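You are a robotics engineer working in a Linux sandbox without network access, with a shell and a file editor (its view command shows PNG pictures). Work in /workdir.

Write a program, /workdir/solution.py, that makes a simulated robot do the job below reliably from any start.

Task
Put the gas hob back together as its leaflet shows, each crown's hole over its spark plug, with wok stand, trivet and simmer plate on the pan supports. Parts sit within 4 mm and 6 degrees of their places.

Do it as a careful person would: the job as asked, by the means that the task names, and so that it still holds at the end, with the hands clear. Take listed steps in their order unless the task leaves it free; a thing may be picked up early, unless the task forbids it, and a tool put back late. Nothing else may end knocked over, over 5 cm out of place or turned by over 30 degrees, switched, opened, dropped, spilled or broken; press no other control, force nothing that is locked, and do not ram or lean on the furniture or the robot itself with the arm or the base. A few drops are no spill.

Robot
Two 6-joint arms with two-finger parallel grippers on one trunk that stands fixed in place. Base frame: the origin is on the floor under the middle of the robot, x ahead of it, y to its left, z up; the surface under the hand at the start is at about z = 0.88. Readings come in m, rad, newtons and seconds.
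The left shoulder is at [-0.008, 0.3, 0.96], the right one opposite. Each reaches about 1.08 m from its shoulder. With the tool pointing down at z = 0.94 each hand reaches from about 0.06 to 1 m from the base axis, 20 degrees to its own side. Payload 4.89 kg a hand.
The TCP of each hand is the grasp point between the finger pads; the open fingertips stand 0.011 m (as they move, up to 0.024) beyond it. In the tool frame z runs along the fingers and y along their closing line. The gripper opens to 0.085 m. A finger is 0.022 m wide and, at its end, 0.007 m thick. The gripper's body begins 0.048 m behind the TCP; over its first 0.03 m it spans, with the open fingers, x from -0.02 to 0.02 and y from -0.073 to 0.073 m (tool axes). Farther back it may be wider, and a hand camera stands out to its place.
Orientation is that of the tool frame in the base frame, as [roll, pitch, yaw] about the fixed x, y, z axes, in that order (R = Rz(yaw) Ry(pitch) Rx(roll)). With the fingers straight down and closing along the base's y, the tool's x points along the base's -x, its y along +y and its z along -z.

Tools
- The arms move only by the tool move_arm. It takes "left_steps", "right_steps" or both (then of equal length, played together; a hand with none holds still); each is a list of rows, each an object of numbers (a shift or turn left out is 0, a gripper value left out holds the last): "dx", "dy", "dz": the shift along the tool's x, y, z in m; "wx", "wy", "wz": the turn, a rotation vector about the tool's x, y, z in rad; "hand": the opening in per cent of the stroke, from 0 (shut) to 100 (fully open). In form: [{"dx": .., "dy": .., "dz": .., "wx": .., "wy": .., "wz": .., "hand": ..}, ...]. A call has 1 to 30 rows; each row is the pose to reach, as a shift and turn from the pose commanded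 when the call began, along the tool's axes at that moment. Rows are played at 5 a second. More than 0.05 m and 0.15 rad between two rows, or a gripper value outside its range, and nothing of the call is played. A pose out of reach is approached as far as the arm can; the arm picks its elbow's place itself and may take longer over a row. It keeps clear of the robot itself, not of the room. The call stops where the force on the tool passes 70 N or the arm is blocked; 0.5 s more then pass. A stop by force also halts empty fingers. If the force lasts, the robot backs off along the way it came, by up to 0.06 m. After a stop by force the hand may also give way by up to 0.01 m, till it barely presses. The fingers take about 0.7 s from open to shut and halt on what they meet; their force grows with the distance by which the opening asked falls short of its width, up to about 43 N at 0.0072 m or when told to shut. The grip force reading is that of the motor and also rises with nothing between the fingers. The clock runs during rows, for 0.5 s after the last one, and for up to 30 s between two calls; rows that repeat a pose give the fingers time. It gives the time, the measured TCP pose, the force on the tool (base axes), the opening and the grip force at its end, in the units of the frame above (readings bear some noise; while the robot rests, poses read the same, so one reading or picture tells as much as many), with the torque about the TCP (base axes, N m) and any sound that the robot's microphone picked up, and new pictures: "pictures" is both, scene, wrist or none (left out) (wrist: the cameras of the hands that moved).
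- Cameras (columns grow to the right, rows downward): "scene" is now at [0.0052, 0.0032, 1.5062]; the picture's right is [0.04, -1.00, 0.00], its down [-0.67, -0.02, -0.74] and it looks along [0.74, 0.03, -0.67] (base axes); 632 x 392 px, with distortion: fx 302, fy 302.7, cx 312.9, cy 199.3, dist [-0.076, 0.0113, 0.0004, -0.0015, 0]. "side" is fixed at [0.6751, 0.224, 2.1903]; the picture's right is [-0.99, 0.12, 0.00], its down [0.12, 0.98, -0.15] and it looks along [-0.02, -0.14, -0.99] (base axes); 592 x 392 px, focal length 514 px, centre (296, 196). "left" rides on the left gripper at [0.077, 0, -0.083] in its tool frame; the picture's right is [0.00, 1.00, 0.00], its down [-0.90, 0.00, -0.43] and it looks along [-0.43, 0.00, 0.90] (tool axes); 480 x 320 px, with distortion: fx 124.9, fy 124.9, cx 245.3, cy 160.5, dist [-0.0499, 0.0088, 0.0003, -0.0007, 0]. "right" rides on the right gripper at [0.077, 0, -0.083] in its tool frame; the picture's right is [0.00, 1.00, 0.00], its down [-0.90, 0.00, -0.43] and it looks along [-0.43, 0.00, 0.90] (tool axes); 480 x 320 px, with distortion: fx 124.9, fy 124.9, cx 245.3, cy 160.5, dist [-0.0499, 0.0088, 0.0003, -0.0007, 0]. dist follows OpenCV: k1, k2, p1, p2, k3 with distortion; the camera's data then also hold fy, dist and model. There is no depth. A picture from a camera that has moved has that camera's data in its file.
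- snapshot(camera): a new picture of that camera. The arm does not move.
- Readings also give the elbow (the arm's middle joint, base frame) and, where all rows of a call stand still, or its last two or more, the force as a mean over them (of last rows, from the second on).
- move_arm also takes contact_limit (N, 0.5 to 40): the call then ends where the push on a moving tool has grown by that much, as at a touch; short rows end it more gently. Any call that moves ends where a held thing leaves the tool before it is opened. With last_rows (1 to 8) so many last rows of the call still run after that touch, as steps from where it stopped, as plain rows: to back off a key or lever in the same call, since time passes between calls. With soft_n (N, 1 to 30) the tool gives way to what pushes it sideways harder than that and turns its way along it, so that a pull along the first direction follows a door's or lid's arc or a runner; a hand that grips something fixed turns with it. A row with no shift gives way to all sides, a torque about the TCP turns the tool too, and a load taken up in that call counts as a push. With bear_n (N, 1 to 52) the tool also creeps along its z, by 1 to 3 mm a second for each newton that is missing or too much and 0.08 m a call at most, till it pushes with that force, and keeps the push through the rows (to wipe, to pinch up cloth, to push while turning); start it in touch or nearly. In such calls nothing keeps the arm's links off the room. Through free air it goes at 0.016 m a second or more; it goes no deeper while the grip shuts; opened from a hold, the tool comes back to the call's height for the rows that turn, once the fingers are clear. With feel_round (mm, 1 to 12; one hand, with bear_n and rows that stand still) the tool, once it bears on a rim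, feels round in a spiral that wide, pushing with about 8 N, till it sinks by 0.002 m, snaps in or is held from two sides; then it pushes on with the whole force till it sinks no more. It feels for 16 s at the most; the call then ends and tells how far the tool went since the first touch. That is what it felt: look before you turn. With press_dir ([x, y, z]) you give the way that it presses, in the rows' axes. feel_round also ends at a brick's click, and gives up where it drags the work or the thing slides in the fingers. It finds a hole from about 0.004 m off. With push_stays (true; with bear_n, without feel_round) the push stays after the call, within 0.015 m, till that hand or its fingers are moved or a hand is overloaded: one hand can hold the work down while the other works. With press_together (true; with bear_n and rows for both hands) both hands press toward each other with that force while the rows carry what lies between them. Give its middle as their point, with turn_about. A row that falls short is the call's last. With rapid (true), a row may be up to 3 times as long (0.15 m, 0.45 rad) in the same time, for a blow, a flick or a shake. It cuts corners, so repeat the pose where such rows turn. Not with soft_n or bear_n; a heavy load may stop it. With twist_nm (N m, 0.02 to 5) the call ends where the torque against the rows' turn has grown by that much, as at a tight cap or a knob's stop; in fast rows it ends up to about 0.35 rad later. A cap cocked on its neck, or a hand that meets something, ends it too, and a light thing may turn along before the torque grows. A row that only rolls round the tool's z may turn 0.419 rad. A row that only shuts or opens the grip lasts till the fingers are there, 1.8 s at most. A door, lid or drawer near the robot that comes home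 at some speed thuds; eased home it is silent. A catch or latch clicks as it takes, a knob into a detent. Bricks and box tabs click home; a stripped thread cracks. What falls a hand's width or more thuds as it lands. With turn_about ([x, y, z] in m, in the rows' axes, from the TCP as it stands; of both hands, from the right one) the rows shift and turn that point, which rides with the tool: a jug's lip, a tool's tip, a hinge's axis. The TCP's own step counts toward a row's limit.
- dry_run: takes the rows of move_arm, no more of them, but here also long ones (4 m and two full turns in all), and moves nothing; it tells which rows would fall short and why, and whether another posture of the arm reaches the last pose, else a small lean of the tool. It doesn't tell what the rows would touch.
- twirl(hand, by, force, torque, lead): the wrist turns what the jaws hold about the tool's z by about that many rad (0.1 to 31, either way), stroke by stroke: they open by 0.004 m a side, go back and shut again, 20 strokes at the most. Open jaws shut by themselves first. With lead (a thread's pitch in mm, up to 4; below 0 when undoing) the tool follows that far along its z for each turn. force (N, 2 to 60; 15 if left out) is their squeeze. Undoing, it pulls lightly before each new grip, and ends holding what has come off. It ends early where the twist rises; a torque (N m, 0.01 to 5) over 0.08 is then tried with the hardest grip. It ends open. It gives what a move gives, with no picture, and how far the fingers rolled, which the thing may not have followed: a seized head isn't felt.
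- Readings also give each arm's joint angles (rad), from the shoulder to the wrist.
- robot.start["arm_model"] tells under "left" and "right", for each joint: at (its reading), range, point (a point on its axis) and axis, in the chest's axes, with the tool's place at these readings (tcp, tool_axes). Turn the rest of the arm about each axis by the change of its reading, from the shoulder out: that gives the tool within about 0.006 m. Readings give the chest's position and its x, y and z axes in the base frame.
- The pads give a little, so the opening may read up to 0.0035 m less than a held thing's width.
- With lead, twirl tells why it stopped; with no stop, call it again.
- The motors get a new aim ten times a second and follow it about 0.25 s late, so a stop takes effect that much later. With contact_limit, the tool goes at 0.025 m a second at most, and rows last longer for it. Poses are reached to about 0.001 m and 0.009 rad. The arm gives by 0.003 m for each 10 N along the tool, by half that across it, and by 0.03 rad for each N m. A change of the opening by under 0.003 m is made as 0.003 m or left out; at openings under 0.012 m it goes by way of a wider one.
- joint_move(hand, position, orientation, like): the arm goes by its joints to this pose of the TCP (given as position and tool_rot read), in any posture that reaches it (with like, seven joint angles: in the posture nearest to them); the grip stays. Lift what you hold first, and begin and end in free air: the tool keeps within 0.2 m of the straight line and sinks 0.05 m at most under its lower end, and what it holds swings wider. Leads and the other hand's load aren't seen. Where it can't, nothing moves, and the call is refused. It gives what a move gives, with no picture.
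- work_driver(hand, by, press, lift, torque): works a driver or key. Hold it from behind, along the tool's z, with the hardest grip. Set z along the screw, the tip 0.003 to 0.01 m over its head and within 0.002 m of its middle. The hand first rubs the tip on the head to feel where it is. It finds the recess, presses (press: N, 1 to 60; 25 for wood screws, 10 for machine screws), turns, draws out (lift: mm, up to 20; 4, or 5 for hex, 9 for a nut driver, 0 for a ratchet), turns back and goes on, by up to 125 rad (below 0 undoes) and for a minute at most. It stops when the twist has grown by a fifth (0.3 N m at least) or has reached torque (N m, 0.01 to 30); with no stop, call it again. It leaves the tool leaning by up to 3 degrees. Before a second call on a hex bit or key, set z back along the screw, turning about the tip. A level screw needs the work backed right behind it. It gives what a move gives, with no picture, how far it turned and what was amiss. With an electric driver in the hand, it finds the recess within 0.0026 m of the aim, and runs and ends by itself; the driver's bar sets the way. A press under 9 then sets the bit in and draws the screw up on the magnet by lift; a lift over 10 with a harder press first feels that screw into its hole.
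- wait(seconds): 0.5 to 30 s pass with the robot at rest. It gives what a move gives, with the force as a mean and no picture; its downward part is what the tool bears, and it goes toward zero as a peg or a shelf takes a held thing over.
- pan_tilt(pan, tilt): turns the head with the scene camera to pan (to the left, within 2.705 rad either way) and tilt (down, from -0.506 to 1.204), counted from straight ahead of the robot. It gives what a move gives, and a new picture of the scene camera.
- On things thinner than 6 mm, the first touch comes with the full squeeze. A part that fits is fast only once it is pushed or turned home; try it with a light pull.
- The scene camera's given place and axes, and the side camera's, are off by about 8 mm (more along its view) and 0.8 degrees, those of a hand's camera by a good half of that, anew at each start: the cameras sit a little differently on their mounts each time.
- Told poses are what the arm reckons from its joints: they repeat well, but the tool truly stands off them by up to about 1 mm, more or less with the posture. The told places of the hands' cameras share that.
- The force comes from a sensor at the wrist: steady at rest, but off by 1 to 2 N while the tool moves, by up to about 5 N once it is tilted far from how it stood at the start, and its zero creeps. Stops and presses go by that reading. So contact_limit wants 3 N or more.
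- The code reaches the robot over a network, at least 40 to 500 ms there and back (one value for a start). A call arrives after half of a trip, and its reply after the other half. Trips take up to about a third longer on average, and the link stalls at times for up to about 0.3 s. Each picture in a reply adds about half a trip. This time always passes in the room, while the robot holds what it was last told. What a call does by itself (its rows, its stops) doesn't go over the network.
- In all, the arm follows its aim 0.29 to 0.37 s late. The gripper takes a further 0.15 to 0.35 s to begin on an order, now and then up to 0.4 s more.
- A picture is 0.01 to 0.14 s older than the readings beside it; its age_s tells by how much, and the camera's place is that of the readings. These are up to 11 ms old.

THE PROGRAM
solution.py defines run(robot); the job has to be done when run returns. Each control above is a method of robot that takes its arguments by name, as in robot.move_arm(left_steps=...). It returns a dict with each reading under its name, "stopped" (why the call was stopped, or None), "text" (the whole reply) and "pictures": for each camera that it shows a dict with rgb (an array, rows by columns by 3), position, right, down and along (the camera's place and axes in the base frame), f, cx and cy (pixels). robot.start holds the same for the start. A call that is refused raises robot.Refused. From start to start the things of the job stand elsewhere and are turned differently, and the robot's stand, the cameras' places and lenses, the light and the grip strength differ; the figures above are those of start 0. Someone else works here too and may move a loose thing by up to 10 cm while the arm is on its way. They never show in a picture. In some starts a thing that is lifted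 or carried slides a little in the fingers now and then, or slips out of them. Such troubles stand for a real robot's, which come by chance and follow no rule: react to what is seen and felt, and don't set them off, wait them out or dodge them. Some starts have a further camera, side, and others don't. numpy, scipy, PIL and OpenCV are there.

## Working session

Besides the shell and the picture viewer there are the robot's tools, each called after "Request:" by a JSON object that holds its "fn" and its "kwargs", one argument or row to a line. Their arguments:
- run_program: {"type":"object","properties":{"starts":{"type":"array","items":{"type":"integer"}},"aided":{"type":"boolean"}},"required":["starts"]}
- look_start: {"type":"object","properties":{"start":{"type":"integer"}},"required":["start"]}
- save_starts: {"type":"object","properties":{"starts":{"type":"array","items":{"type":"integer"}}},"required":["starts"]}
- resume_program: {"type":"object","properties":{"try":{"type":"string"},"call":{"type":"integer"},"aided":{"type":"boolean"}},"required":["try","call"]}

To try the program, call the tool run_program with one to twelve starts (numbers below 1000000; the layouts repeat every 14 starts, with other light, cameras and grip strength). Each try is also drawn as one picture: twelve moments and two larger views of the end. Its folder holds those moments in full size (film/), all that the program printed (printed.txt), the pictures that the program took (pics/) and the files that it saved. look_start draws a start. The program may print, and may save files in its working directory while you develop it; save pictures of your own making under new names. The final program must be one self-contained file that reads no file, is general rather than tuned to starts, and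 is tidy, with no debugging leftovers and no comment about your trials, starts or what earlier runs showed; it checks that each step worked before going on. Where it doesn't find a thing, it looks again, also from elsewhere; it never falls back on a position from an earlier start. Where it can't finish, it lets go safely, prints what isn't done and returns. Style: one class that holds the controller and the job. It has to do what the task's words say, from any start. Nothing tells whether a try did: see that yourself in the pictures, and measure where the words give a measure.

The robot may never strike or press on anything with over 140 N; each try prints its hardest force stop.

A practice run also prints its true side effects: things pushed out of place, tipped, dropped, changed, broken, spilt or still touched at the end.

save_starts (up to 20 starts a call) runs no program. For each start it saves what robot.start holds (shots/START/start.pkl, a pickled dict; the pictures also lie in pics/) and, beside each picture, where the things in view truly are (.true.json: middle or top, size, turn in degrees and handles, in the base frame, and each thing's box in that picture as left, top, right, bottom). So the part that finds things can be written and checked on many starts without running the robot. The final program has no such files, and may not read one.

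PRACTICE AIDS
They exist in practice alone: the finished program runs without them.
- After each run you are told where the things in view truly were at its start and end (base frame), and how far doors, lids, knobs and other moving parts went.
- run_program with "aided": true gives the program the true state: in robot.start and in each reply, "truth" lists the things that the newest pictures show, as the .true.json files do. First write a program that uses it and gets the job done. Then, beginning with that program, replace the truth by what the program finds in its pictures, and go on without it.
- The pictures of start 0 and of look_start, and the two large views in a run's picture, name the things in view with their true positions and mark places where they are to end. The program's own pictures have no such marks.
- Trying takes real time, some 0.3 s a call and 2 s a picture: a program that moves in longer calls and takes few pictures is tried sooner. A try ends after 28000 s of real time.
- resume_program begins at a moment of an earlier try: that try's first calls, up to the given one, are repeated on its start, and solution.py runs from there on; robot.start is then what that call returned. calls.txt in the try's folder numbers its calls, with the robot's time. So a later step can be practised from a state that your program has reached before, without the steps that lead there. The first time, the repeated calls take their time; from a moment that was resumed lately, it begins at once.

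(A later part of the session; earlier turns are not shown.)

```bash
cd /workdir && ls && wc -l src/*.py && cat build.py && cat src/a_head.py src/a_parts.py
```

```text
__pycache__
build.py
cal.py
dev.py
devjob.py
ds.py
hob.py
lay.py
leaf_fit.pkl
leaf_top.npy
lib.py
m0right.npy
mock.py
mont.py
pics
runs
shots
slides.py
solution.py
src
start0
t1.py
t10.py
t11.py
t12.py
t13.py
t2.py
t3.py
t4.py
t5.py
t6.py
t7.py
t8.py
t9.py
tab.py
v
   85 src/a_head.py
  122 src/a_parts.py
  158 src/b_motion.py
  185 src/c_camera.py
  133 src/d_room.py
   68 src/e_find.py
  213 src/f_carry.py
   87 src/h_supports.py
 1051 total
import glob
s=''.join(open(f).read() for f in sorted(glob.glob('/workdir/src/?_*.py')))
open('/workdir/hob.py','w').write(s)
"""Puts the gas hob back together: crowns, caps, pan supports, then the accessories.

Places are given in the hob's frame: the origin is on the counter under the middle of the
glass, x points to the back, y to the left and z up. Lengths are in m, angles in rad.
"""
from itertools import product
from types import SimpleNamespace as Record

import cv2
import numpy as np
from scipy.interpolate import interp1d
from scipy.ndimage import distance_transform_edt, gaussian_filter1d, map_coordinates
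from scipy.optimize import least_squares
from scipy.signal import fftconvolve
from scipy.spatial.transform import Rotation, Slerp

DEG = np.pi / 180
UP = np.array([0., 0., 1.])
HANDS = ('right', 'left')

# The robot.
COUNTER = .88
STROKE = .085
CAMERA_AT = np.array([.077, 0, -.083])
CAMERA_AXES = Rotation.from_matrix([[0, -.9027, -.4303], [1, 0, 0], [0, -.4303, .9027]]).as_matrix()
PARK = {'right': (.35, -.6, 1.12), 'left': (.35, .62, 1.3)}

# The hob.
GLASS = np.array([.232, .288, .005])
CALIBRATION = ((.03, -.02, .17, -150, 0), (.08, .0, .26, -90, 0), (.0, -.06, .17, -45, 15),
               (.0, -.04, .17, 0, 0), (.15, -.15, .3, 0, -20), (.03, -.08, .24, 45, 15),
               (.07, -.04, .17, 90, 0), (.1, -.03, .22, 135, -10))
SURVEY = ((-.13, .42), (-.33, .42), (-.33, .65), (-.1, .68), (.13, .62), (.15, .42))
MAP_LOW, MAP_HIGH, MAP_PITCH = np.array([-.7, -.45]), np.array([.65, 1.1]), .003
TALL = .3


def rot(vector):
    return cv2.Rodrigues(np.array(vector, float))[0]


def rotvec(matrix):
    return Rotation.from_matrix(matrix).as_rotvec()


def spin(angle):
    return rot([0, 0, angle])


def toward(angle):
    """Level unit vectors at the given angles."""
    return np.stack([np.cos(angle), np.sin(angle), np.zeros_like(angle)], -1)


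def wrap(angle, period=2 * np.pi):
    return (angle + period / 2) % period - period / 2


def at(point, z):
    return np.array([point[0], point[1], z])


def apart(a, b):
    """The level distance between two points."""
    return np.linalg.norm((np.asarray(a) - b)[..., :2], axis=-1)


def down(heading, lean=0.):
    """Tool axes with the fingers down, leaning toward the heading that the camera faces."""
    return spin(heading) @ rot([0, -lean, 0]) @ np.diag([-1., 1., -1.])


def tip_length(width):
    """How far the fingertips stand beyond the TCP at this opening."""
    return np.sqrt(.0571 ** 2 - (width / 2 - .005) ** 2) - .0325


def hand_boxes(width):
    """Low and high corners of the hand's left half in tool axes: pad, link, knuckle, body."""
    half, tip = width / 2, tip_length(width)
    return np.array([[(-.011, half, tip - .038), (.011, half + .007, tip)],
                     [(-.014, half - .002, tip - .062), (.014, half + .024, tip - .036)],
                     [(-.02, .7 * half, -.1), (.02, .058 + .35 * half, tip - .06)],
                     [(-.035, 0, -.24), (.035, .04, -.062)]])


def shape(radius, height, outline, tones, rings, bars=(), fold=0, sure=.2):
    """How a part looks from above, from sizes in mm and angles in degrees.

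    outline: the height and the radii of the circles by which it is spotted from afar.
    tones: bands as (inner radius, outer radius, darkest, lightest), the counter's tone being 1.
    rings: round edges as (radius, height, sign); the sign is 1 where it gets lighter outward.
    bars: radial marks that tell its turn, as (angle, from, to, height, half width, sign).
    fold: in how many turns it is the same, 0 if it is round. sure: the least match that counts.
    """
    edges = []
    for r, z, sign in rings:
        edges += [(u * r + z * UP, u, sign, False)
                  for u in toward(np.linspace(0, 2 * np.pi, int(12 + 1.2 * r), endpoint=False))]
    for angle, inner, outer, z, half, sign in bars:
        u, across = toward(np.array([angle, angle + 90]) * DEG)
        edges += [(u * r + z * UP + side * half * across, side * across, -sign, True)
                  for r in np.linspace(inner, outer, 10) for side in (1, -1)]
    points, outward, signs, marks = map(np.array, zip(*edges))
    return dict(radius=radius / 1e3, height=height / 1e3, outline=np.array(outline) / 1e3, tones=tones,
                pairs=np.stack([points - .9 * outward, points + .9 * outward]) / 1e3, signs=signs,
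                marks=marks, fold=fold, sure=sure)


def cap_shape(radius):
    return shape(radius, 5, (2, radius - .7), [(0, radius - 4, 0, .2)], [(radius - .25, 1.5, 1)], sure=.38)


def crown_marks(angle, inner, outer, z, half, rib_inner, rib_half):
    """The boxed hole for the spark plug, and the two ribs at a third of a turn from it."""
    return [(angle, inner, outer, z, .8, 1), (-angle, inner, outer, z, .8, 1), (0, outer - 7, outer, z, half, -1),
            (120, rib_inner, rib_inner + 6.5, z, rib_half, 1), (-120, rib_inner, rib_inner + 6.5, z, rib_half, 1)]


DIAGONALS = (45, 135, 225, 315)
SHAPES = {
    'wok ring': shape(65, 6, (2, 64, 33.3), [(0, 28, .75, 2), (38, 60, 0, .2)],
                      [(64.7, 1.5, 1), (32.8, 3, -1)], sure=.38),
    'large cap': cap_shape(49.5),
    'medium cap': cap_shape(37),
    'small cap': cap_shape(26.5),
    'wok cap': cap_shape(23.2),
    'small crown': shape(23.5, 20, (14, 23.2), [(0, 4, 0, .36), (7, 19, .3, .6)],
                         [(4.5, 17.5, 1), (14, 16, -1), (18, 19.5, 1), (23.5, 16, 0)],
                         crown_marks(15, 11, 21, 19, 3.5, 13, 1.4), 1),
    'medium crown': shape(32.5, 18, (14, 32), [(0, 4, 0, .36), (8, 28, .3, .6)],
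                          [(5.5, 15.5, 1), (24.5, 15, -1), (27, 17.5, 1), (32, 14.5, 0)],
                          crown_marks(12, 17, 30, 17.2, 4.5, 22, 1.6), 1),
    'large crown': shape(44.5, 17.4, (14, 44), [(0, 4, 0, .36), (10, 40, .3, .6)],
                         [(7.5, 16, 1), (36.5, 13, -1), (39, 17.5, 1), (44.5, 13.5, 0)],
                         crown_marks(8, 28, 42, 17.2, 4.2, 34, 1.8), 1),
    'wok crown': shape(62, 22, (14, 61.5), [(0, 57, .35, .65)],
                       [(4.5, 17, 1), (16.5, 22, 1), (40.5, 20, 1), (56.5, 22, 1), (61.5, 18.5, 0)],
                       [(a, 28, 38, 16, 9.3, -1) for a in (80, 200, 320)], 3),
    'trivet': shape(50.5, 16, (14, 50), [(0, 12, .6, 2), (44, 49, 0, .45)], [(50, 14, 0)],
                    [(a, 14, 40, 15, 2.6, 0) for a in DIAGONALS], 4, .28),
    'simmer plate': shape(70, 12, (11, 69.3), [(0, 55, .7, 1.05), (55, 66, .7, 1.05)],
                          [(r + side, 12, side) for r in (20, 35, 50) for side in (-1, 1)] + [(69.3, 11, 0)],
                          [(0, 60, 108, 19, 8.3, 0)], 1, .09),
    'wok stand': shape(76.5, 42, (22, 68.5, 76.7), [(0, 40, .7, 2), (60, 68, .45, .9), (82, 90, .7, 2)],
                       [(68.5, 23.5, 1), (76.7, 22, 0)],
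                       [(a, *prong, 2.5, 0) for a in DIAGONALS for prong in ((70, 78, 40), (60, 68, 29))], 4, .17),
}


def hold(width, opening, tip, squeeze=0, release=None, radius=0, bearings=range(0, 360, 10),
         leans=(0, 8, -8, 15, -15, 22, -22), inset=4, wedge=0):
    """How a part is gripped, from sizes in mm and angles in degrees.

    The fingers close along a radius, on the point at that radius and one of the bearings, with
    their low corner at the height tip and that point inset from the corner. A part too wide for
    them is wedged between the open fingers by pushing that much deeper.
    """
    corners = []
    for bearing, side, lean in product(bearings, (90, -90) if radius else (90,), leans):
        R = down((bearing + side) * DEG, lean * DEG)
        corner = np.array([11 * np.sign(lean), 0, 1e3 * tip_length(width / 1e3)])
        middle = corner - [inset * np.sign(lean), 0, 0]
        corners.append((3e-5 * abs(lean), at(radius * toward(bearing * DEG) - R @ middle, tip - R[2] @ corner) / 1e3, R))
    return Record(width=width / 1e3, opening=opening / 1e3, squeeze=squeeze / 1e3, tip=tip / 1e3,
                  release=(release or opening) / 1e3, wedge=wedge / 1e3, poses=corners)


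def duty(burner, seat, hold, angle=0, slack=2, after=None):
    """Where a part belongs: over which point, at what height (mm) and turn (degrees)."""
    return dict(goal=at(burner, seat / 1e3), goal_angle=angle * DEG, hold=hold, slack=slack / 1e3, after=after)


WOK, MEDIUM, LARGE, SMALL = np.array([(-.0751, .1633), (.1258, .1505), (.1236, -.162), (-.077, -.1625)])
SIDES = [side + shift for side in (0, 90, 180, 270) for shift in (-8, 0, 8)]
CROWNS = {
    'small crown': duty(SMALL, 7, hold(47.7, 57, 9), -15.6),
    'medium crown': duty(MEDIUM, 10, hold(64.8, 74, 8), -28),
    'large crown': duty(LARGE, 11, hold(85, 85, 14, 85, leans=(10, -10, 16, -16), inset=13, wedge=19), -21),
    'wok crown': duty(WOK, 13, hold(40, 52, 16, leans=(0, 8, -8)), -87),
}
CAPS = {
    'small cap': duty(SMALL, 26, hold(53.1, 60, .5, 49), slack=1.2),
    'medium cap': duty(MEDIUM, 26, hold(74.1, 81, .5, 70), slack=1.2),
    'wok ring': duty(WOK, 33, hold(32.4, 42, .5, 24, 38, radius=49.5, leans=(0,)), slack=1.2),
    'wok cap': duty(WOK, 34, hold(46.5, 53.5, .5, 42.5, 50, leans=(0,)), slack=1.2, after='wok ring'),
}
LARGE_CAP = {'large cap': duty(LARGE, 27, None, slack=1.2)}
ACCESSORIES = {
    'simmer plate': duty(LARGE, 51, hold(55, 64, 12.8, radius=82.5, bearings=(0,), leans=(0,)), 136, 9),
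    'trivet': duty(SMALL, 47, hold(8.7, 24, 7, radius=46, bearings=SIDES, leans=(0, 10, -10)), 0, 9),
    'wok stand': duty(WOK + (.0017, .0058), 47, hold(9.6, 28, 8, radius=71.5, bearings=SIDES, leans=(0, 10, -10)), -1, 9),
}
DUTIES = {**CROWNS, **CAPS, **LARGE_CAP, **ACCESSORIES}

THERMOCOUPLES = (SMALL + (.021, -.018), MEDIUM + (.025, -.028), LARGE + (.034, -.033))

# The pan supports: half their length and width between the bars' middles, and where they belong.
FRAME = np.array([.1975, .134])
CROSSBAR = .017
SUPPORTS = {
    'left pan support': dict(goal=np.array([.0242, .1205, .016]), goal_angle=-DEG, handle=-.045,
                             pinch=(np.array([CROSSBAR, .005, -.007]), -90 * DEG)),
    'right pan support': dict(goal=np.array([.023, -.1623, .016]), goal_angle=0., handle=.024,
                              pinch=(np.array([-.004, 0, .022]), 0.)),
}
```

```bash
cd /workdir && cat src/b_motion.py src/c_camera.py
```

```text
class HobJob:
    """The controller and the job. A step that fails raises RuntimeError and is tried again."""

    def __init__(self, robot):
        self.robot = robot
        self.reply = robot.start
        chest, axes = np.array(self.reply['chest position']), np.array(self.reply['chest axes']).T
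        self.arms = {}
        for hand in HANDS:
            model, used = robot.start['arm_model'][hand], [0, 1, 3, 4, 5, 6]
            self.arms[hand] = Record(
                home=np.array(model['at'])[used], limits=np.array(model['range'])[used],
                points=np.array(model['point'])[used] @ axes.T + chest,
                axes=np.array(model['axis'])[used] @ axes.T,
                tcp=axes @ model['tcp'] + chest, tool=axes @ np.array(model['tool_axes']).T,
                origin=COUNTER * UP, yaw=0., mount=np.zeros(6), calibrated=False, parked=False,
                aim=None)
        self.table = self.grid(MAP_LOW, MAP_HIGH, MAP_PITCH, 0)
        self.worktop = (abs(self.table[..., 0] + .06) < .38) & (abs(self.table[..., 1] - .53) < .22)
        self.heights = np.zeros(self.worktop.shape)
        self.parts = {name: Record(name=name, place=None, angle=0., done=False, stops=0, failures=0,
                                   **SHAPES[name], **DUTIES[name]) for name in SHAPES}
        self.supports = [Record(name=name, place=None, angle=0., done=False, **SUPPORTS[name]) for name in SUPPORTS]
        self.hand, self.held, self.way = None, None, None
        self.surveyed = []

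    # ------------------------------------------------------------------ kinematics

    def to_base(self, hand, p, R):
        arm = self.arms[hand]
        return arm.origin + spin(arm.yaw) @ p, spin(arm.yaw) @ R

    def to_hob(self, hand, p, R):
        arm = self.arms[hand]
        return (np.asarray(p) - arm.origin) @ spin(arm.yaw), spin(-arm.yaw) @ R

    def base_pose(self, hand):
        return (np.array(self.reply[hand + '_position'], float),
                Rotation.from_euler('xyz', self.reply[hand + '_tool_rot']).as_matrix())

    def pose(self, hand):
        return self.to_hob(hand, *self.base_pose(hand))

    def width(self, hand):
        return self.reply[hand + '_grip_width']

    def force(self, hand):
        return np.array(self.reply[hand + '_ft_force']) @ spin(self.arms[hand].yaw)

    def joints(self, hand):
        return np.array(self.reply[hand + '_joint angles'])[[0, 1, 3, 4, 5, 6]]

    def chain(self, hand, q):
        """The tool's pose and the joints' points and axes at these angles, in the base frame."""
        arm = self.arms[hand]
        t, R, points, axes = np.zeros(3), np.eye(3), [], []
        for point, axis, turn in zip(arm.points, arm.axes, q - arm.home):
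            points.append(R @ point + t)
            axes.append(R @ axis)
            step = rot(axis * turn)
            t, R = t + R @ (point - step @ point), R @ step
        return R @ arm.tcp + t, R @ arm.tool, np.array(points), np.array(axes)

    def solve(self, hand, p, R, margin=0.):
        """Joint angles for a pose in the arm's usual posture, or None if it is out of reach."""
        arm = self.arms[hand]
        p, R = self.to_base(hand, p, R)
        q = arm.home.copy()
        low, high = arm.limits.T.copy()
        low[[2, 4]] = .15 + margin, .15
        misses = [np.inf] * 4
        for _ in range(40):
            t, tool, points, axes = self.chain(hand, q)
            error = np.r_[p - t, .3 * np.cross(tool[:, 2], R[:, 2])]
            misses.append(np.linalg.norm(error))
            if misses[-1] > .9 * misses[-5]:
                break
            if misses[-1] < 5e-4:
                roll = np.arctan2(np.cross(tool[:, 0], R[:, 0]) @ axes[5], tool[:, 0] @ R[:, 0])
                q[5] = wrap(q[5] + roll)
                return q if abs(q[5]) < high[5] - .03 - margin / 2 else None
            swing = axes[:5] - np.outer(axes[:5] @ tool[:, 2], tool[:, 2])
            J = np.hstack([np.cross(axes[:5], t - points[:5]), .3 * swing])
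            step = np.linalg.solve(J @ J.T + 1e-4 * np.eye(5), J @ error)
            q[:5] = np.clip(q[:5] + step / max(1, abs(step).max() / .5), low[:5], high[:5])
        return None

    # ------------------------------------------------------------------ motion

    def play(self, hand, poses, width=None, pressing=False, **options):
        """Runs the tool through the poses and tells why it stopped early, if it did.

        Rows count from the measured pose, or while pressing from the pose last aimed at.
        """
        arm = self.arms[hand]
        arm.parked = False
        p0, R0 = arm.aim if pressing else self.pose(hand)
        rows = []
        for p, R in poses:
            numbers = np.r_[(p - p0) @ R0, rotvec(R0.T @ R)].tolist()
            rows.append(dict(zip(('dx', 'dy', 'dz', 'wx', 'wy', 'wz'), numbers)))
            if width is not None:
                rows[-1]['hand'] = float(np.clip(100 * width / STROKE, 0, 100))
        self.reply = self.robot.move_arm(**{hand + '_steps': rows}, **options)
        arm.aim = self.pose(hand) if self.reply['stopped'] else poses[-1]
        return self.reply['stopped']

    def swing(self, hand, p, R0, R):
        """The tool's axes as a function of the share of a turn, the way round that the wrist allows."""
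        q0, q1 = self.joints(hand), self.solve(hand, p, R)
        if q1 is None:
            raise RuntimeError(f'a pose is out of reach of the {hand} arm')
        if abs(q1 - q0).max() < 1:
            return Slerp([0, 1], Rotation.from_matrix([R0, R]))
        shares = np.linspace(0, 1, 13)
        turns = [self.to_hob(hand, *self.chain(hand, q0 + s * (q1 - q0))[:2])[1] for s in shares[1:-1]]
        return Slerp(shares, Rotation.from_matrix([R0, *turns, R]))

    def follow(self, hand, points, turns, width=None, step=.04, turn=.13, pressing=False, **options):
        """Follows a finely sampled path and tells whether a touch that was asked for ended it."""
        effort = np.maximum(np.linalg.norm(np.diff(points, axis=0), axis=1) / step,
                            (turns[:-1].inv() * turns[1:]).magnitude() / turn)
        clock = np.r_[0, np.cumsum(effort + 1e-9)]
        ticks = np.linspace(0, clock[-1], int(clock[-1]) + 2)[1:]
        poses = list(zip(interp1d(clock, points, axis=0)(ticks), Slerp(clock, turns)(ticks).as_matrix()))
        poses += [poses[-1]] * (2 if 'pictures' in options else 1)
        count = 1 + (len(poses) - 1) // 30
        for k, piece in enumerate(np.array_split(np.arange(len(poses)), count)):
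            settings = {key: options[key] for key in options if key != 'pictures' or k == count - 1}
            stopped = self.play(hand, [poses[i] for i in piece], width, pressing or k > 0, **settings)
            if stopped and 'contact_limit' in options and 'changed by' in stopped:
                return True
            if stopped:
                raise RuntimeError(stopped)
        return False

    def move(self, hand, p, R=None, width=None, pressing=False, **options):
        """Moves in a straight line."""
        p0, R0 = self.arms[hand].aim if pressing else self.pose(hand)
        shares = np.linspace(0, 1, 25)
        turns = self.swing(hand, p, R0, R0 if R is None else R)(shares)
        return self.follow(hand, p0 + np.outer(shares, p - p0), turns, width, pressing=pressing, **options)

    def touch(self, hand, p, limit=4, step=.002):
        """Moves slowly toward p and tells whether something was met on the way."""
        return self.move(hand, p, step=step, contact_limit=limit)

    def rise(self, hand, z, step=.04):
        p, R = self.pose(hand)
        if p[2] < z:
            self.move(hand, at(p, z), R, step=step)

    def grip(self, hand, width):
        """Drives the fingers to an opening and gives the opening that they reach."""
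        self.play(hand, [self.arms[hand].aim] * 4, width, pressing=True)
        return self.width(hand)

    # ------------------------------------------------------------------ cameras

    def view(self, name):
        """The named camera's picture in the last reply, with what is needed to measure in it."""
        picture = self.reply['pictures'][name]
        rgb = np.asarray(picture['rgb'], np.float32)
        view = Record(
            rgb=rgb, gray=rgb.mean(2), tone=(rgb / (.9 * np.percentile(rgb, 90, axis=(0, 1)))).min(2).astype(np.float32),
            hand=name if name in HANDS else None,
            focal=np.array([picture['f'], picture.get('fy', picture['f'])]),
            centre=np.array([picture['cx'], picture['cy']]) - .5,
            lens=np.array(picture.get('dist', np.zeros(5)), float), free=np.ones(rgb.shape[:2], np.float32))
        if view.hand:
            view.pose = self.base_pose(name)
            view.free = self.past_the_hand(view, self.width(name))
        else:
            axes = np.column_stack([picture[key] for key in ('right', 'down', 'along')])
            view.pose = np.array(picture['position'], float), Rotation.from_matrix(axes).as_matrix()
        return view

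    def past_the_hand(self, view, width):
        """1 for the pixels of a hand camera that do not show the hand itself, else 0."""
        rows, columns = view.gray.shape
        pixels = np.dstack(np.meshgrid(np.arange(1.5, columns, 4), np.arange(1.5, rows, 4)))
        flat = cv2.undistortPoints(((pixels - view.centre) / view.focal).reshape(-1, 1, 2), np.eye(3), view.lens)
        rays = np.c_[flat[:, 0], np.ones(len(flat))] @ CAMERA_AXES.T
        rays[:, 1] = abs(rays[:, 1]) + 1e-9
        free = np.ones(len(rays), bool)
        for low, high in hand_boxes(width):
            a, b = (low - .004 - CAMERA_AT) / rays, (high + .004 - CAMERA_AT) / rays
            enter, leave = np.minimum(a, b).max(1), np.maximum(a, b).min(1)
            free &= (enter > leave) | (leave < 0)
        free = cv2.resize(free.reshape(pixels.shape[:2]).astype(np.float32), (columns, rows))
        return (free > .99).astype(np.float32)

    def look(self, hand, p, R, width=None):
        self.move(hand, p, R, width, pictures='wrist')
        return self.view(hand)

    def camera(self, view):
        """Where the camera of a view was, and its axes."""
        p, R = self.to_hob(view.hand or 'right', *view.pose)
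        if view.hand:
            mount = self.arms[view.hand].mount
            p, R = p + R @ (CAMERA_AT + mount[:3]), R @ CAMERA_AXES @ rot(mount[3:])
        return p, R

    def project(self, view, points):
        p, R = self.camera(view)
        seen = (points - p) @ R
        depth = np.maximum(seen[..., 2], 1e-3)
        x, y = seen[..., 0] / depth, seen[..., 1] / depth
        r, (k1, k2, p1, p2, k3) = x * x + y * y, view.lens
        gain = 1 + r * (k1 + r * (k2 + r * k3))
        pixels = np.stack([x * gain + 2 * p1 * x * y + p2 * (r + 2 * x * x),
                           y * gain + 2 * p2 * x * y + p1 * (r + 2 * y * y)], -1) * view.focal + view.centre
        pixels[r > 6] = -99
        return pixels

    def sample(self, view, points, image=None):
        """What a view shows at a table of points; NaN where it does not show them."""
        pixels = self.project(view, points).astype(np.float32)
        values = cv2.remap(view.gray if image is None else image, pixels, None, cv2.INTER_LINEAR)
        values[cv2.remap(view.free, pixels, None, cv2.INTER_LINEAR) < .99] = np.nan
        return values

    @staticmethod
    def grid(low, high, pitch, z):
        x, y = np.meshgrid(*(np.arange(a, b + pitch / 2, pitch) for a, b in zip(low, high)), indexing='ij')
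        return np.dstack([x, y, np.full_like(x, z)])

    @staticmethod
    def blend(layers, share=.5):
        """The quantile over the layers of those that hold a value at a place."""
        ranked = np.sort(layers, axis=0)
        count = np.isfinite(ranked).sum(0)
        rank = np.round(share * np.maximum(count - 1, 0)).astype(int)
        return np.take_along_axis(ranked, rank[None], 0)[0]

    def edges(self, view, points, outward, reach):
        """The strongest dark-to-light edge within reach (pixels) of each point of an outline.

        Gives its pixel, the outward direction in the picture, and whether there is one.
        """
        pixels = self.project(view, points)
        along = self.project(view, points + 1e-3 * np.cross(UP, outward)) - pixels
        across = along[:, ::-1] * [-1, 1] / (np.linalg.norm(along, axis=1)[:, None] + 1e-9)
        across *= np.sign((across * (self.project(view, points + 1e-3 * outward) - pixels)).sum(1))[:, None]
        shifts = np.arange(-reach - 2, reach + 2.1, .25)
        line = (pixels[:, None] + across[:, None] * shifts[:, None]).transpose(2, 0, 1)[::-1]
        slope = 4 * gaussian_filter1d(map_coordinates(view.gray, line, order=1), 2.5, order=1)
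        peak, row = slope[:, 8:-8].argmax(1) + 8, np.arange(len(points))
        a, b, c = slope[row, peak - 1], slope[row, peak], slope[row, peak + 1]
        found = (b >= np.maximum(a, c)) & (b > 10) & (map_coordinates(view.free, line, order=1).min(1) > .99)
        shift = shifts[peak] + .125 * (a - c) / np.minimum(a - 2 * b + c, -1e-6)
        return pixels + across * shift[:, None], across, found

    # ------------------------------------------------------------------ the hob's frame

    def spot_hob(self, views):
        """Sets both arms' frames roughly, from the dark rectangle of the glass."""
        for arm in self.arms.values():
            arm.origin, arm.yaw = COUNTER * UP, 0.
        table = self.grid((-1.3, -1.3), (1.3, 1.3), .01, GLASS[2])
        light = self.blend([self.sample(v, table) / np.percentile(v.gray, 85) for v in views])
        dark = np.nan_to_num(np.clip((.35 - light) / .15, -1, 1))
        stamp, best = self.grid((-.42, -.42), (.42, .42), .01, 0), (-np.inf,)
        for yaw in np.arange(-90, 90, 1.5) * DEG:
            outside = (abs(stamp @ spin(yaw)) - GLASS)[..., :2].max(2)
            inner, border = outside < 0, abs(outside - .02) < .02
            rim = abs(outside + .02) < .02
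            kernel = (inner / inner.sum() + rim / rim.sum()) / 2 - border / border.sum()
            score = cv2.filter2D(dark.astype(np.float32), -1, kernel)
            best = max(best, (score.max(), yaw, tuple(table.reshape(-1, 3)[score.argmax()])))
        score, yaw, middle = best
        if toward(yaw) @ middle < 0:
            yaw += np.pi
        for arm in self.arms.values():
            arm.origin, arm.yaw = at(middle, COUNTER), yaw
        return score > 1

    def find_hob(self):
        views = [self.view(name) for name in ('scene', *HANDS)]
        for pan in (-.5, 0, -1, .5, None):
            if self.spot_hob(views):
                return
            if pan is not None:
                self.reply = self.robot.pan_tilt(pan=pan, tilt=.7)
                views.append(self.view('scene'))
        raise RuntimeError('the hob is not in sight')

    def fit_glass(self, hand, views):
        """Fits the camera's mount and the arm's frame to the glass's edges; gives the misfit."""
        arm = self.arms[hand]
        run = np.linspace(-.96, .96, 50)[:, None]
        outward = np.repeat(toward(np.arange(4) * np.pi / 2), 50, 0)
        outline = (outward + np.tile(run, (4, 1)) * np.cross(UP, outward)) * GLASS

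        def settle(x):
            arm.mount, arm.origin, arm.yaw = x[:6], at(x[6:8], arm.origin[2]), x[8]

        def silhouette(view):
            behind = ((outline - self.camera(view)[0]) * outward).sum(1) > 0
            return outline + np.outer(behind, GLASS[2] * UP)

        def misfit(x):
            settle(x)
            parts = [((self.project(view, points) - pixels) * across).sum(1) - x[9]
                     for view, points, pixels, across in marks]
            return np.concatenate(parts + [x[:6] * 30])

        x = np.r_[arm.mount, arm.origin[:2], arm.yaw, 0]
        for reach in (16, 8, 3, 2):
            marks = []
            for view in views:
                points = silhouette(view)
                pixels, across, found = self.edges(view, points, outward, reach)
                marks.append((view, points[found], pixels[found], across[found]))
            fit = least_squares(misfit, x, loss='cauchy', f_scale=reach / 6, x_scale='jac')
            x = fit.x
            settle(x)
        return np.median(abs(fit.fun)) if len(fit.fun) > 40 * len(views) else np.inf

    def calibrate(self, hand):
        """Feels the height of the glass and looks at its front left corner from all sides."""
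        arm = self.arms[hand]
        corner = GLASS * [-1, 1, 0]
        spot = corner + [.04, -.04, 0]
        self.move(hand, at(spot, .2), down(0), STROKE)
        self.move(hand, at(spot, .045), down(0), 0)
        if not self.touch(hand, at(spot, .015)):
            raise RuntimeError('the glass is not where it was seen')
        arm.origin = arm.origin + UP * (self.pose(hand)[0][2] - tip_length(0) - GLASS[2])
        self.rise(hand, .1)
        views = []
        for x, y, z, heading, lean in CALIBRATION:
            R = down(heading * DEG, lean * DEG)
            p = corner + [x, y, z] - R @ CAMERA_AT
            if self.solve(hand, p, R, .1) is not None:
                views.append(self.look(hand, p, R, STROKE))
        if self.fit_glass(hand, views) > .4:
            raise RuntimeError('the edges of the glass are not clear')
        arm.calibrated = True
        return views
```

```bash
cd /workdir && cat src/d_room.py src/e_find.py
```

```text
    # ------------------------------------------------------------------ obstacles and routes

    def bare(self, view):
        """1 for the pixels that look like the empty counter: light, pale and smooth."""
        counter = np.nanpercentile(self.sample(view, self.table[::4, ::4], view.rgb)[self.worktop[::4, ::4]], 65, axis=0)
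        tone = cv2.GaussianBlur(view.rgb / counter.astype(np.float32), (0, 0), 1)
        light = tone.mean(2)
        plain = (light > .55) & (np.ptp(tone, axis=2) < .15 * light) & (np.hypot(*np.gradient(light)) < .04)
        return cv2.erode(plain.astype(np.float32), np.ones((3, 3)))

    def map_obstacles(self, views):
        """Carves a height map: space is free where the counter or a known part is seen through it."""
        x, y = self.table[..., 0], self.table[..., 1]
        aisle = (x < -.44) & (y < .76) | (x < -.22) & (y < .36) | (x < GLASS[0] + .012) & (y < GLASS[1] + .012)
        known = aisle.copy()
        for part in self.parts.values():
            if part.place is not None:
                known |= apart(self.table, part.place) < part.radius + .012 + part.height / 2
        floors = [(known | (self.sample(v, self.table, self.bare(v)) > .5)).astype(np.float32) for v in views]
        levels = np.r_[np.arange(0, .05, .005), np.arange(.05, .161, .01)]
        self.heights = np.zeros_like(x)
        for z, above in zip(levels, np.r_[levels[1:], TALL]):
            through = 0
            for view, floor in zip(views, floors):
                eye = self.camera(view)[0]
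                gain, (row, column) = eye[2] / max(eye[2] - z, .02), (eye[:2] - MAP_LOW) / MAP_PITCH
                warp = np.array([[gain, 0, column * (1 - gain)], [0, gain, row * (1 - gain)]])
                through = through + cv2.warpAffine(floor, warp, floor.shape[::-1], flags=cv2.WARP_INVERSE_MAP)
            self.heights[(through < 1.5) & (self.heights >= z - .011)] = above
        disc = cv2.getStructuringElement(cv2.MORPH_ELLIPSE, (9, 9))
        bulk = cv2.morphologyEx(self.heights, cv2.MORPH_OPEN, disc)
        tall = cv2.dilate(bulk, disc)
        self.heights = np.where(tall > .11, tall, np.minimum(self.heights, np.clip(bulk, .03, .06)))
        self.heights[aisle] = 0
        self.heights[(x > .34) | (y < -GLASS[1] - .04) & (x > -GLASS[0])] = TALL

    def relief(self, without=None):
        """The height map with the hob and the known parts on it; the bare counter lies at -1.

        For handling a part, that part is left out, and so are those it may have to rest on.
        """
        heights = np.where(self.heights > 0, self.heights, -1)
        heights[(abs(self.table) < GLASS).all(2)] = GLASS[2]
        for probe in THERMOCOUPLES:
            heights[apart(self.table, at(probe, 0)) < .006] = .026
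        for part in self.parts.values():
            if part is not without and part.place is not None and not (without and part.done):
                inside = apart(self.table, part.place) < part.radius
                heights[inside] = np.maximum(heights[inside], part.place[2] + part.height)
        return heights

    @staticmethod
    def cloud(width, count):
        """Points of the hand in tool axes, blurred the more the farther they are from the fingertips."""
        random = np.random.default_rng(0)
        camera = [(.03, 0, -.11), (.1, .025, -.065)]
        clouds = []
        for (low, high), blur in zip([*hand_boxes(width), camera], (.002, .005, .01, .01, .01)):
            points = random.uniform(low, high, (count, 3)) + random.normal(0, blur, (count, 3)) * [1, 1, 0]
            points[:, 2] = high[2] - (high[2] - points[:, 2]) ** 2 / (high[2] - low[2])
            clouds += [points, points * [-1 if high[0] == -low[0] else 1, -1, 1]]
        return np.vstack(clouds)

    @staticmethod
    def crowding(heights, points):
        """The share of the points that lie under the height map."""
        cell = np.clip(np.round((points[..., :2] - MAP_LOW) / MAP_PITCH).astype(int), 0, np.array(heights.shape) - 1)
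        return np.clip((heights[cell[..., 0], cell[..., 1]] - points[..., 2]) / .002, 0, 1).mean()

    def travel(self, hand, p, R, width=None, clear=.075, load=None, **options):
        """Goes up, across by the freest way with the fingertips that high, and down to the pose."""
        p0, R0 = self.pose(hand)
        first, last = (at(end, max(end[2], clear + tip_length(0))) for end in (p0, p))
        swing = self.swing(hand, p, R0, R)
        heights, cloud = self.relief(), self.cloud(max(self.width(hand), width or 0), 30)
        if load is not None:
            cloud = np.vstack([cloud, load])
        shares, routes = np.linspace(0, 1, 31), []
        vias = [(first + last) / 2, at(first, last[2]), at(last, first[2])]
        vias += list(self.grid((-.3, -.05), (.1, .55), .15, max(first[2], last[2])).reshape(-1, 3))
        for via in vias:
            points = interp1d([0, .5, 1], [first, via, last], axis=0)(shares)
            length = np.linalg.norm([first - via, via - last], axis=1).sum()
            for early, late in ((0, 1), (0, .5), (.5, 1), (.3, .7)):
                turns = swing(np.clip((shares - early) / (late - early), 0, 1))
                swept = points[:, None] + cloud @ turns.as_matrix().transpose(0, 2, 1)
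                routes.append((300 * self.crowding(heights, swept) + length - .01 * (late - early), points, turns))
        for _, points, turns in sorted(routes, key=lambda route: route[0]):
            if all(self.solve(hand, points[k], turns[k].as_matrix()) is not None for k in (15, 8, 22)):
                return self.follow(hand, np.vstack([p0, points, p]), turns[np.r_[0, :31, 30]], width, **options)
        raise RuntimeError(f'no way leads the {hand} arm there')

    def park(self, hand):
        if not self.arms[hand].parked:
            self.travel(hand, *self.to_hob(hand, PARK[hand], down(0)))
            self.arms[hand].parked = True

    def reach(self, hand, p, R):
        """Joint angles for a pose that the arm can take with ease, coming from above; else None."""
        q = self.solve(hand, p, R, .1)
        return q if q is not None and (p[2] > .12 or self.solve(hand, at(p, .12), R, .1) is not None) else None

    def freest(self, hand, poses, width, without=None):
        """The cost and the index of the reachable pose that keeps the hand clearest of things."""
        heights, cloud = self.relief(without), self.cloud(width, 300)
        roll, best = self.joints(hand)[5], (np.inf, None)
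        costs = [self.crowding(heights, p + cloud @ R.T) for p, R in poses]
        for k in np.argsort(costs):
            q = self.reach(hand, *poses[k]) if costs[k] < best[0] else None
            if q is not None:
                best = min(best, (costs[k] + 2e-4 * abs(q[5] - roll), k))
        return best

    def look_down(self, hand, eye, leans=(0, 15), headings=np.arange(-180, 180, 15)):
        """Takes a picture with the hand's camera at the eye; None if the arm cannot get it there."""
        for lean in leans:
            poses = [(eye - R @ CAMERA_AT, R) for R in (down(a * DEG, lean * DEG) for a in headings)]
            cost, k = self.freest(hand, poses, STROKE)
            if cost < .003:
                self.travel(hand, *poses[k], STROKE, clear=.06, pictures='wrist')
                return self.view(hand)
        return None

    def use(self, hand):
        """Gets the other arm out of the way, and this one calibrated."""
        for other in HANDS:
            if other != hand:
                self.park(other)
        self.hand = hand
        if not self.arms[hand].calibrated:
            self.travel(hand, np.array([-.25, .3, .25]), down(0))
            self.surveyed += self.calibrate(hand)


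    # ------------------------------------------------------------------ finding the parts

    def spot(self, part, views, low, high):
        """The best few places for the part in a region, going by its outline and tones."""
        pitch, (z, *radii) = .002, part.outline
        table = self.grid(np.subtract(low, part.radius), np.add(high, part.radius), pitch, z)
        layers = np.array([self.sample(view, table, view.tone) for view in views])
        field = []
        for layer in layers:
            gx, gy = np.gradient(cv2.GaussianBlur(layer, (5, 5), .7))
            steepest = np.maximum(cv2.dilate(np.nan_to_num(np.hypot(gx, gy)), np.ones((5, 5))), .02)
            slope = (gx + 1j * gy) / steepest
            field.append((slope * abs(slope)) ** 2)
        field = np.nansum(field, 0) / np.maximum(np.isfinite(field).sum(0), 1)
        stamp = self.grid((-.08, -.08), (.08, .08), pitch, 0) @ [1, 1j, 0]
        ring = sum(np.exp(-.5 * ((abs(stamp) - r) / .001) ** 2) for r in radii)
        score = fftconvolve(field, ring / ring.sum() * np.exp(-2j * np.angle(stamp)), 'same').real
        tone = self.blend(layers)
        for inner, outer, darkest, lightest in part.tones:
            band = 1. * (abs(abs(stamp) * 1e3 - (inner + outer) / 2) <= (outer - inner) / 2)
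            mean = (fftconvolve(np.nan_to_num(tone), band, 'same')
                    / np.maximum(fftconvolve(np.isfinite(tone), band, 'same'), .5))
            score -= 2 * abs(mean - np.clip(mean, darkest, lightest))
        for other in self.parts.values():
            if other is not part and other.place is not None and other.place[2] < GLASS[2]:
                score[apart(table, other.place) < other.radius + part.radius - .012] = -1
        places = []
        for _ in range(5):
            place = table.reshape(-1, 3)[score.argmax()]
            places.append((score.max(), at(place, 0)))
            score[apart(table, place) < .012] = -1
        return places

    def contrast(self, views, points, signs):
        """How well edges show in the views. A row of points holds their insides, then their outsides."""
        inside, outside = np.split(np.array([self.sample(v, points, v.tone) for v in views]), 2, axis=2)
        rise = (outside - inside) / np.sqrt(abs(outside - inside) + .03)
        seen = np.maximum(np.isfinite(rise).sum((0, 2)), .6 * rise[:, 0].size)
        return np.nansum(np.where(signs == 0, abs(rise), rise * signs), (0, 2)) / seen

    def match(self, part, views, places, angles, chosen=slice(None)):
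        """How well the part's edges show in the views, for each of its trial poses."""
        pairs = part.pairs[:, chosen].reshape(-1, 3)
        turned = np.exp(1j * angles)[:, None] * (pairs @ [1, 1j, 0])
        points = np.dstack([turned.real, turned.imag, np.broadcast_to(pairs[:, 2], turned.shape)])
        return self.contrast(views, points + places[:, None], part.signs[chosen])

    def fit(self, part, views, place):
        """The match, place and turn of the part, from a guess within some 6 mm."""
        for span, pitch in ((.0075, .0015), (.0015, .0005)):
            places = self.grid(place[:2] - span, place[:2] + span, pitch, place[2]).reshape(-1, 3)
            place = places[self.match(part, views, places, np.zeros(len(places)), ~part.marks).argmax()]
        angle = 0.
        if part.fold:
            angles = np.arange(0, 360 / part.fold, 1.5) * DEG
            angle = angles[self.match(part, views, np.tile(place, (len(angles), 1)), angles, part.marks).argmax()]
        steps = np.stack(np.meshgrid(*[[0, -1, 1]] * 3), -1).reshape(-1, 3)
        for size in np.repeat([.0006, .0003], 4):
            places, angles = place + steps * [size, size, 0], angle + steps[:, 2] * size / .03
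            scores = self.match(part, views, places, angles)
            place, angle = places[scores.argmax()], angles[scores.argmax()]
        return scores.max(), place, angle

    def search(self, part, views, low, high):
        """The best fit of the part in a region of the counter."""
        fits = [(rough, self.fit(part, views, place)) for rough, place in self.spot(part, views, low, high)]
        return max(fits, key=lambda pair: pair[0] / 2 + pair[1][0])[1]
```

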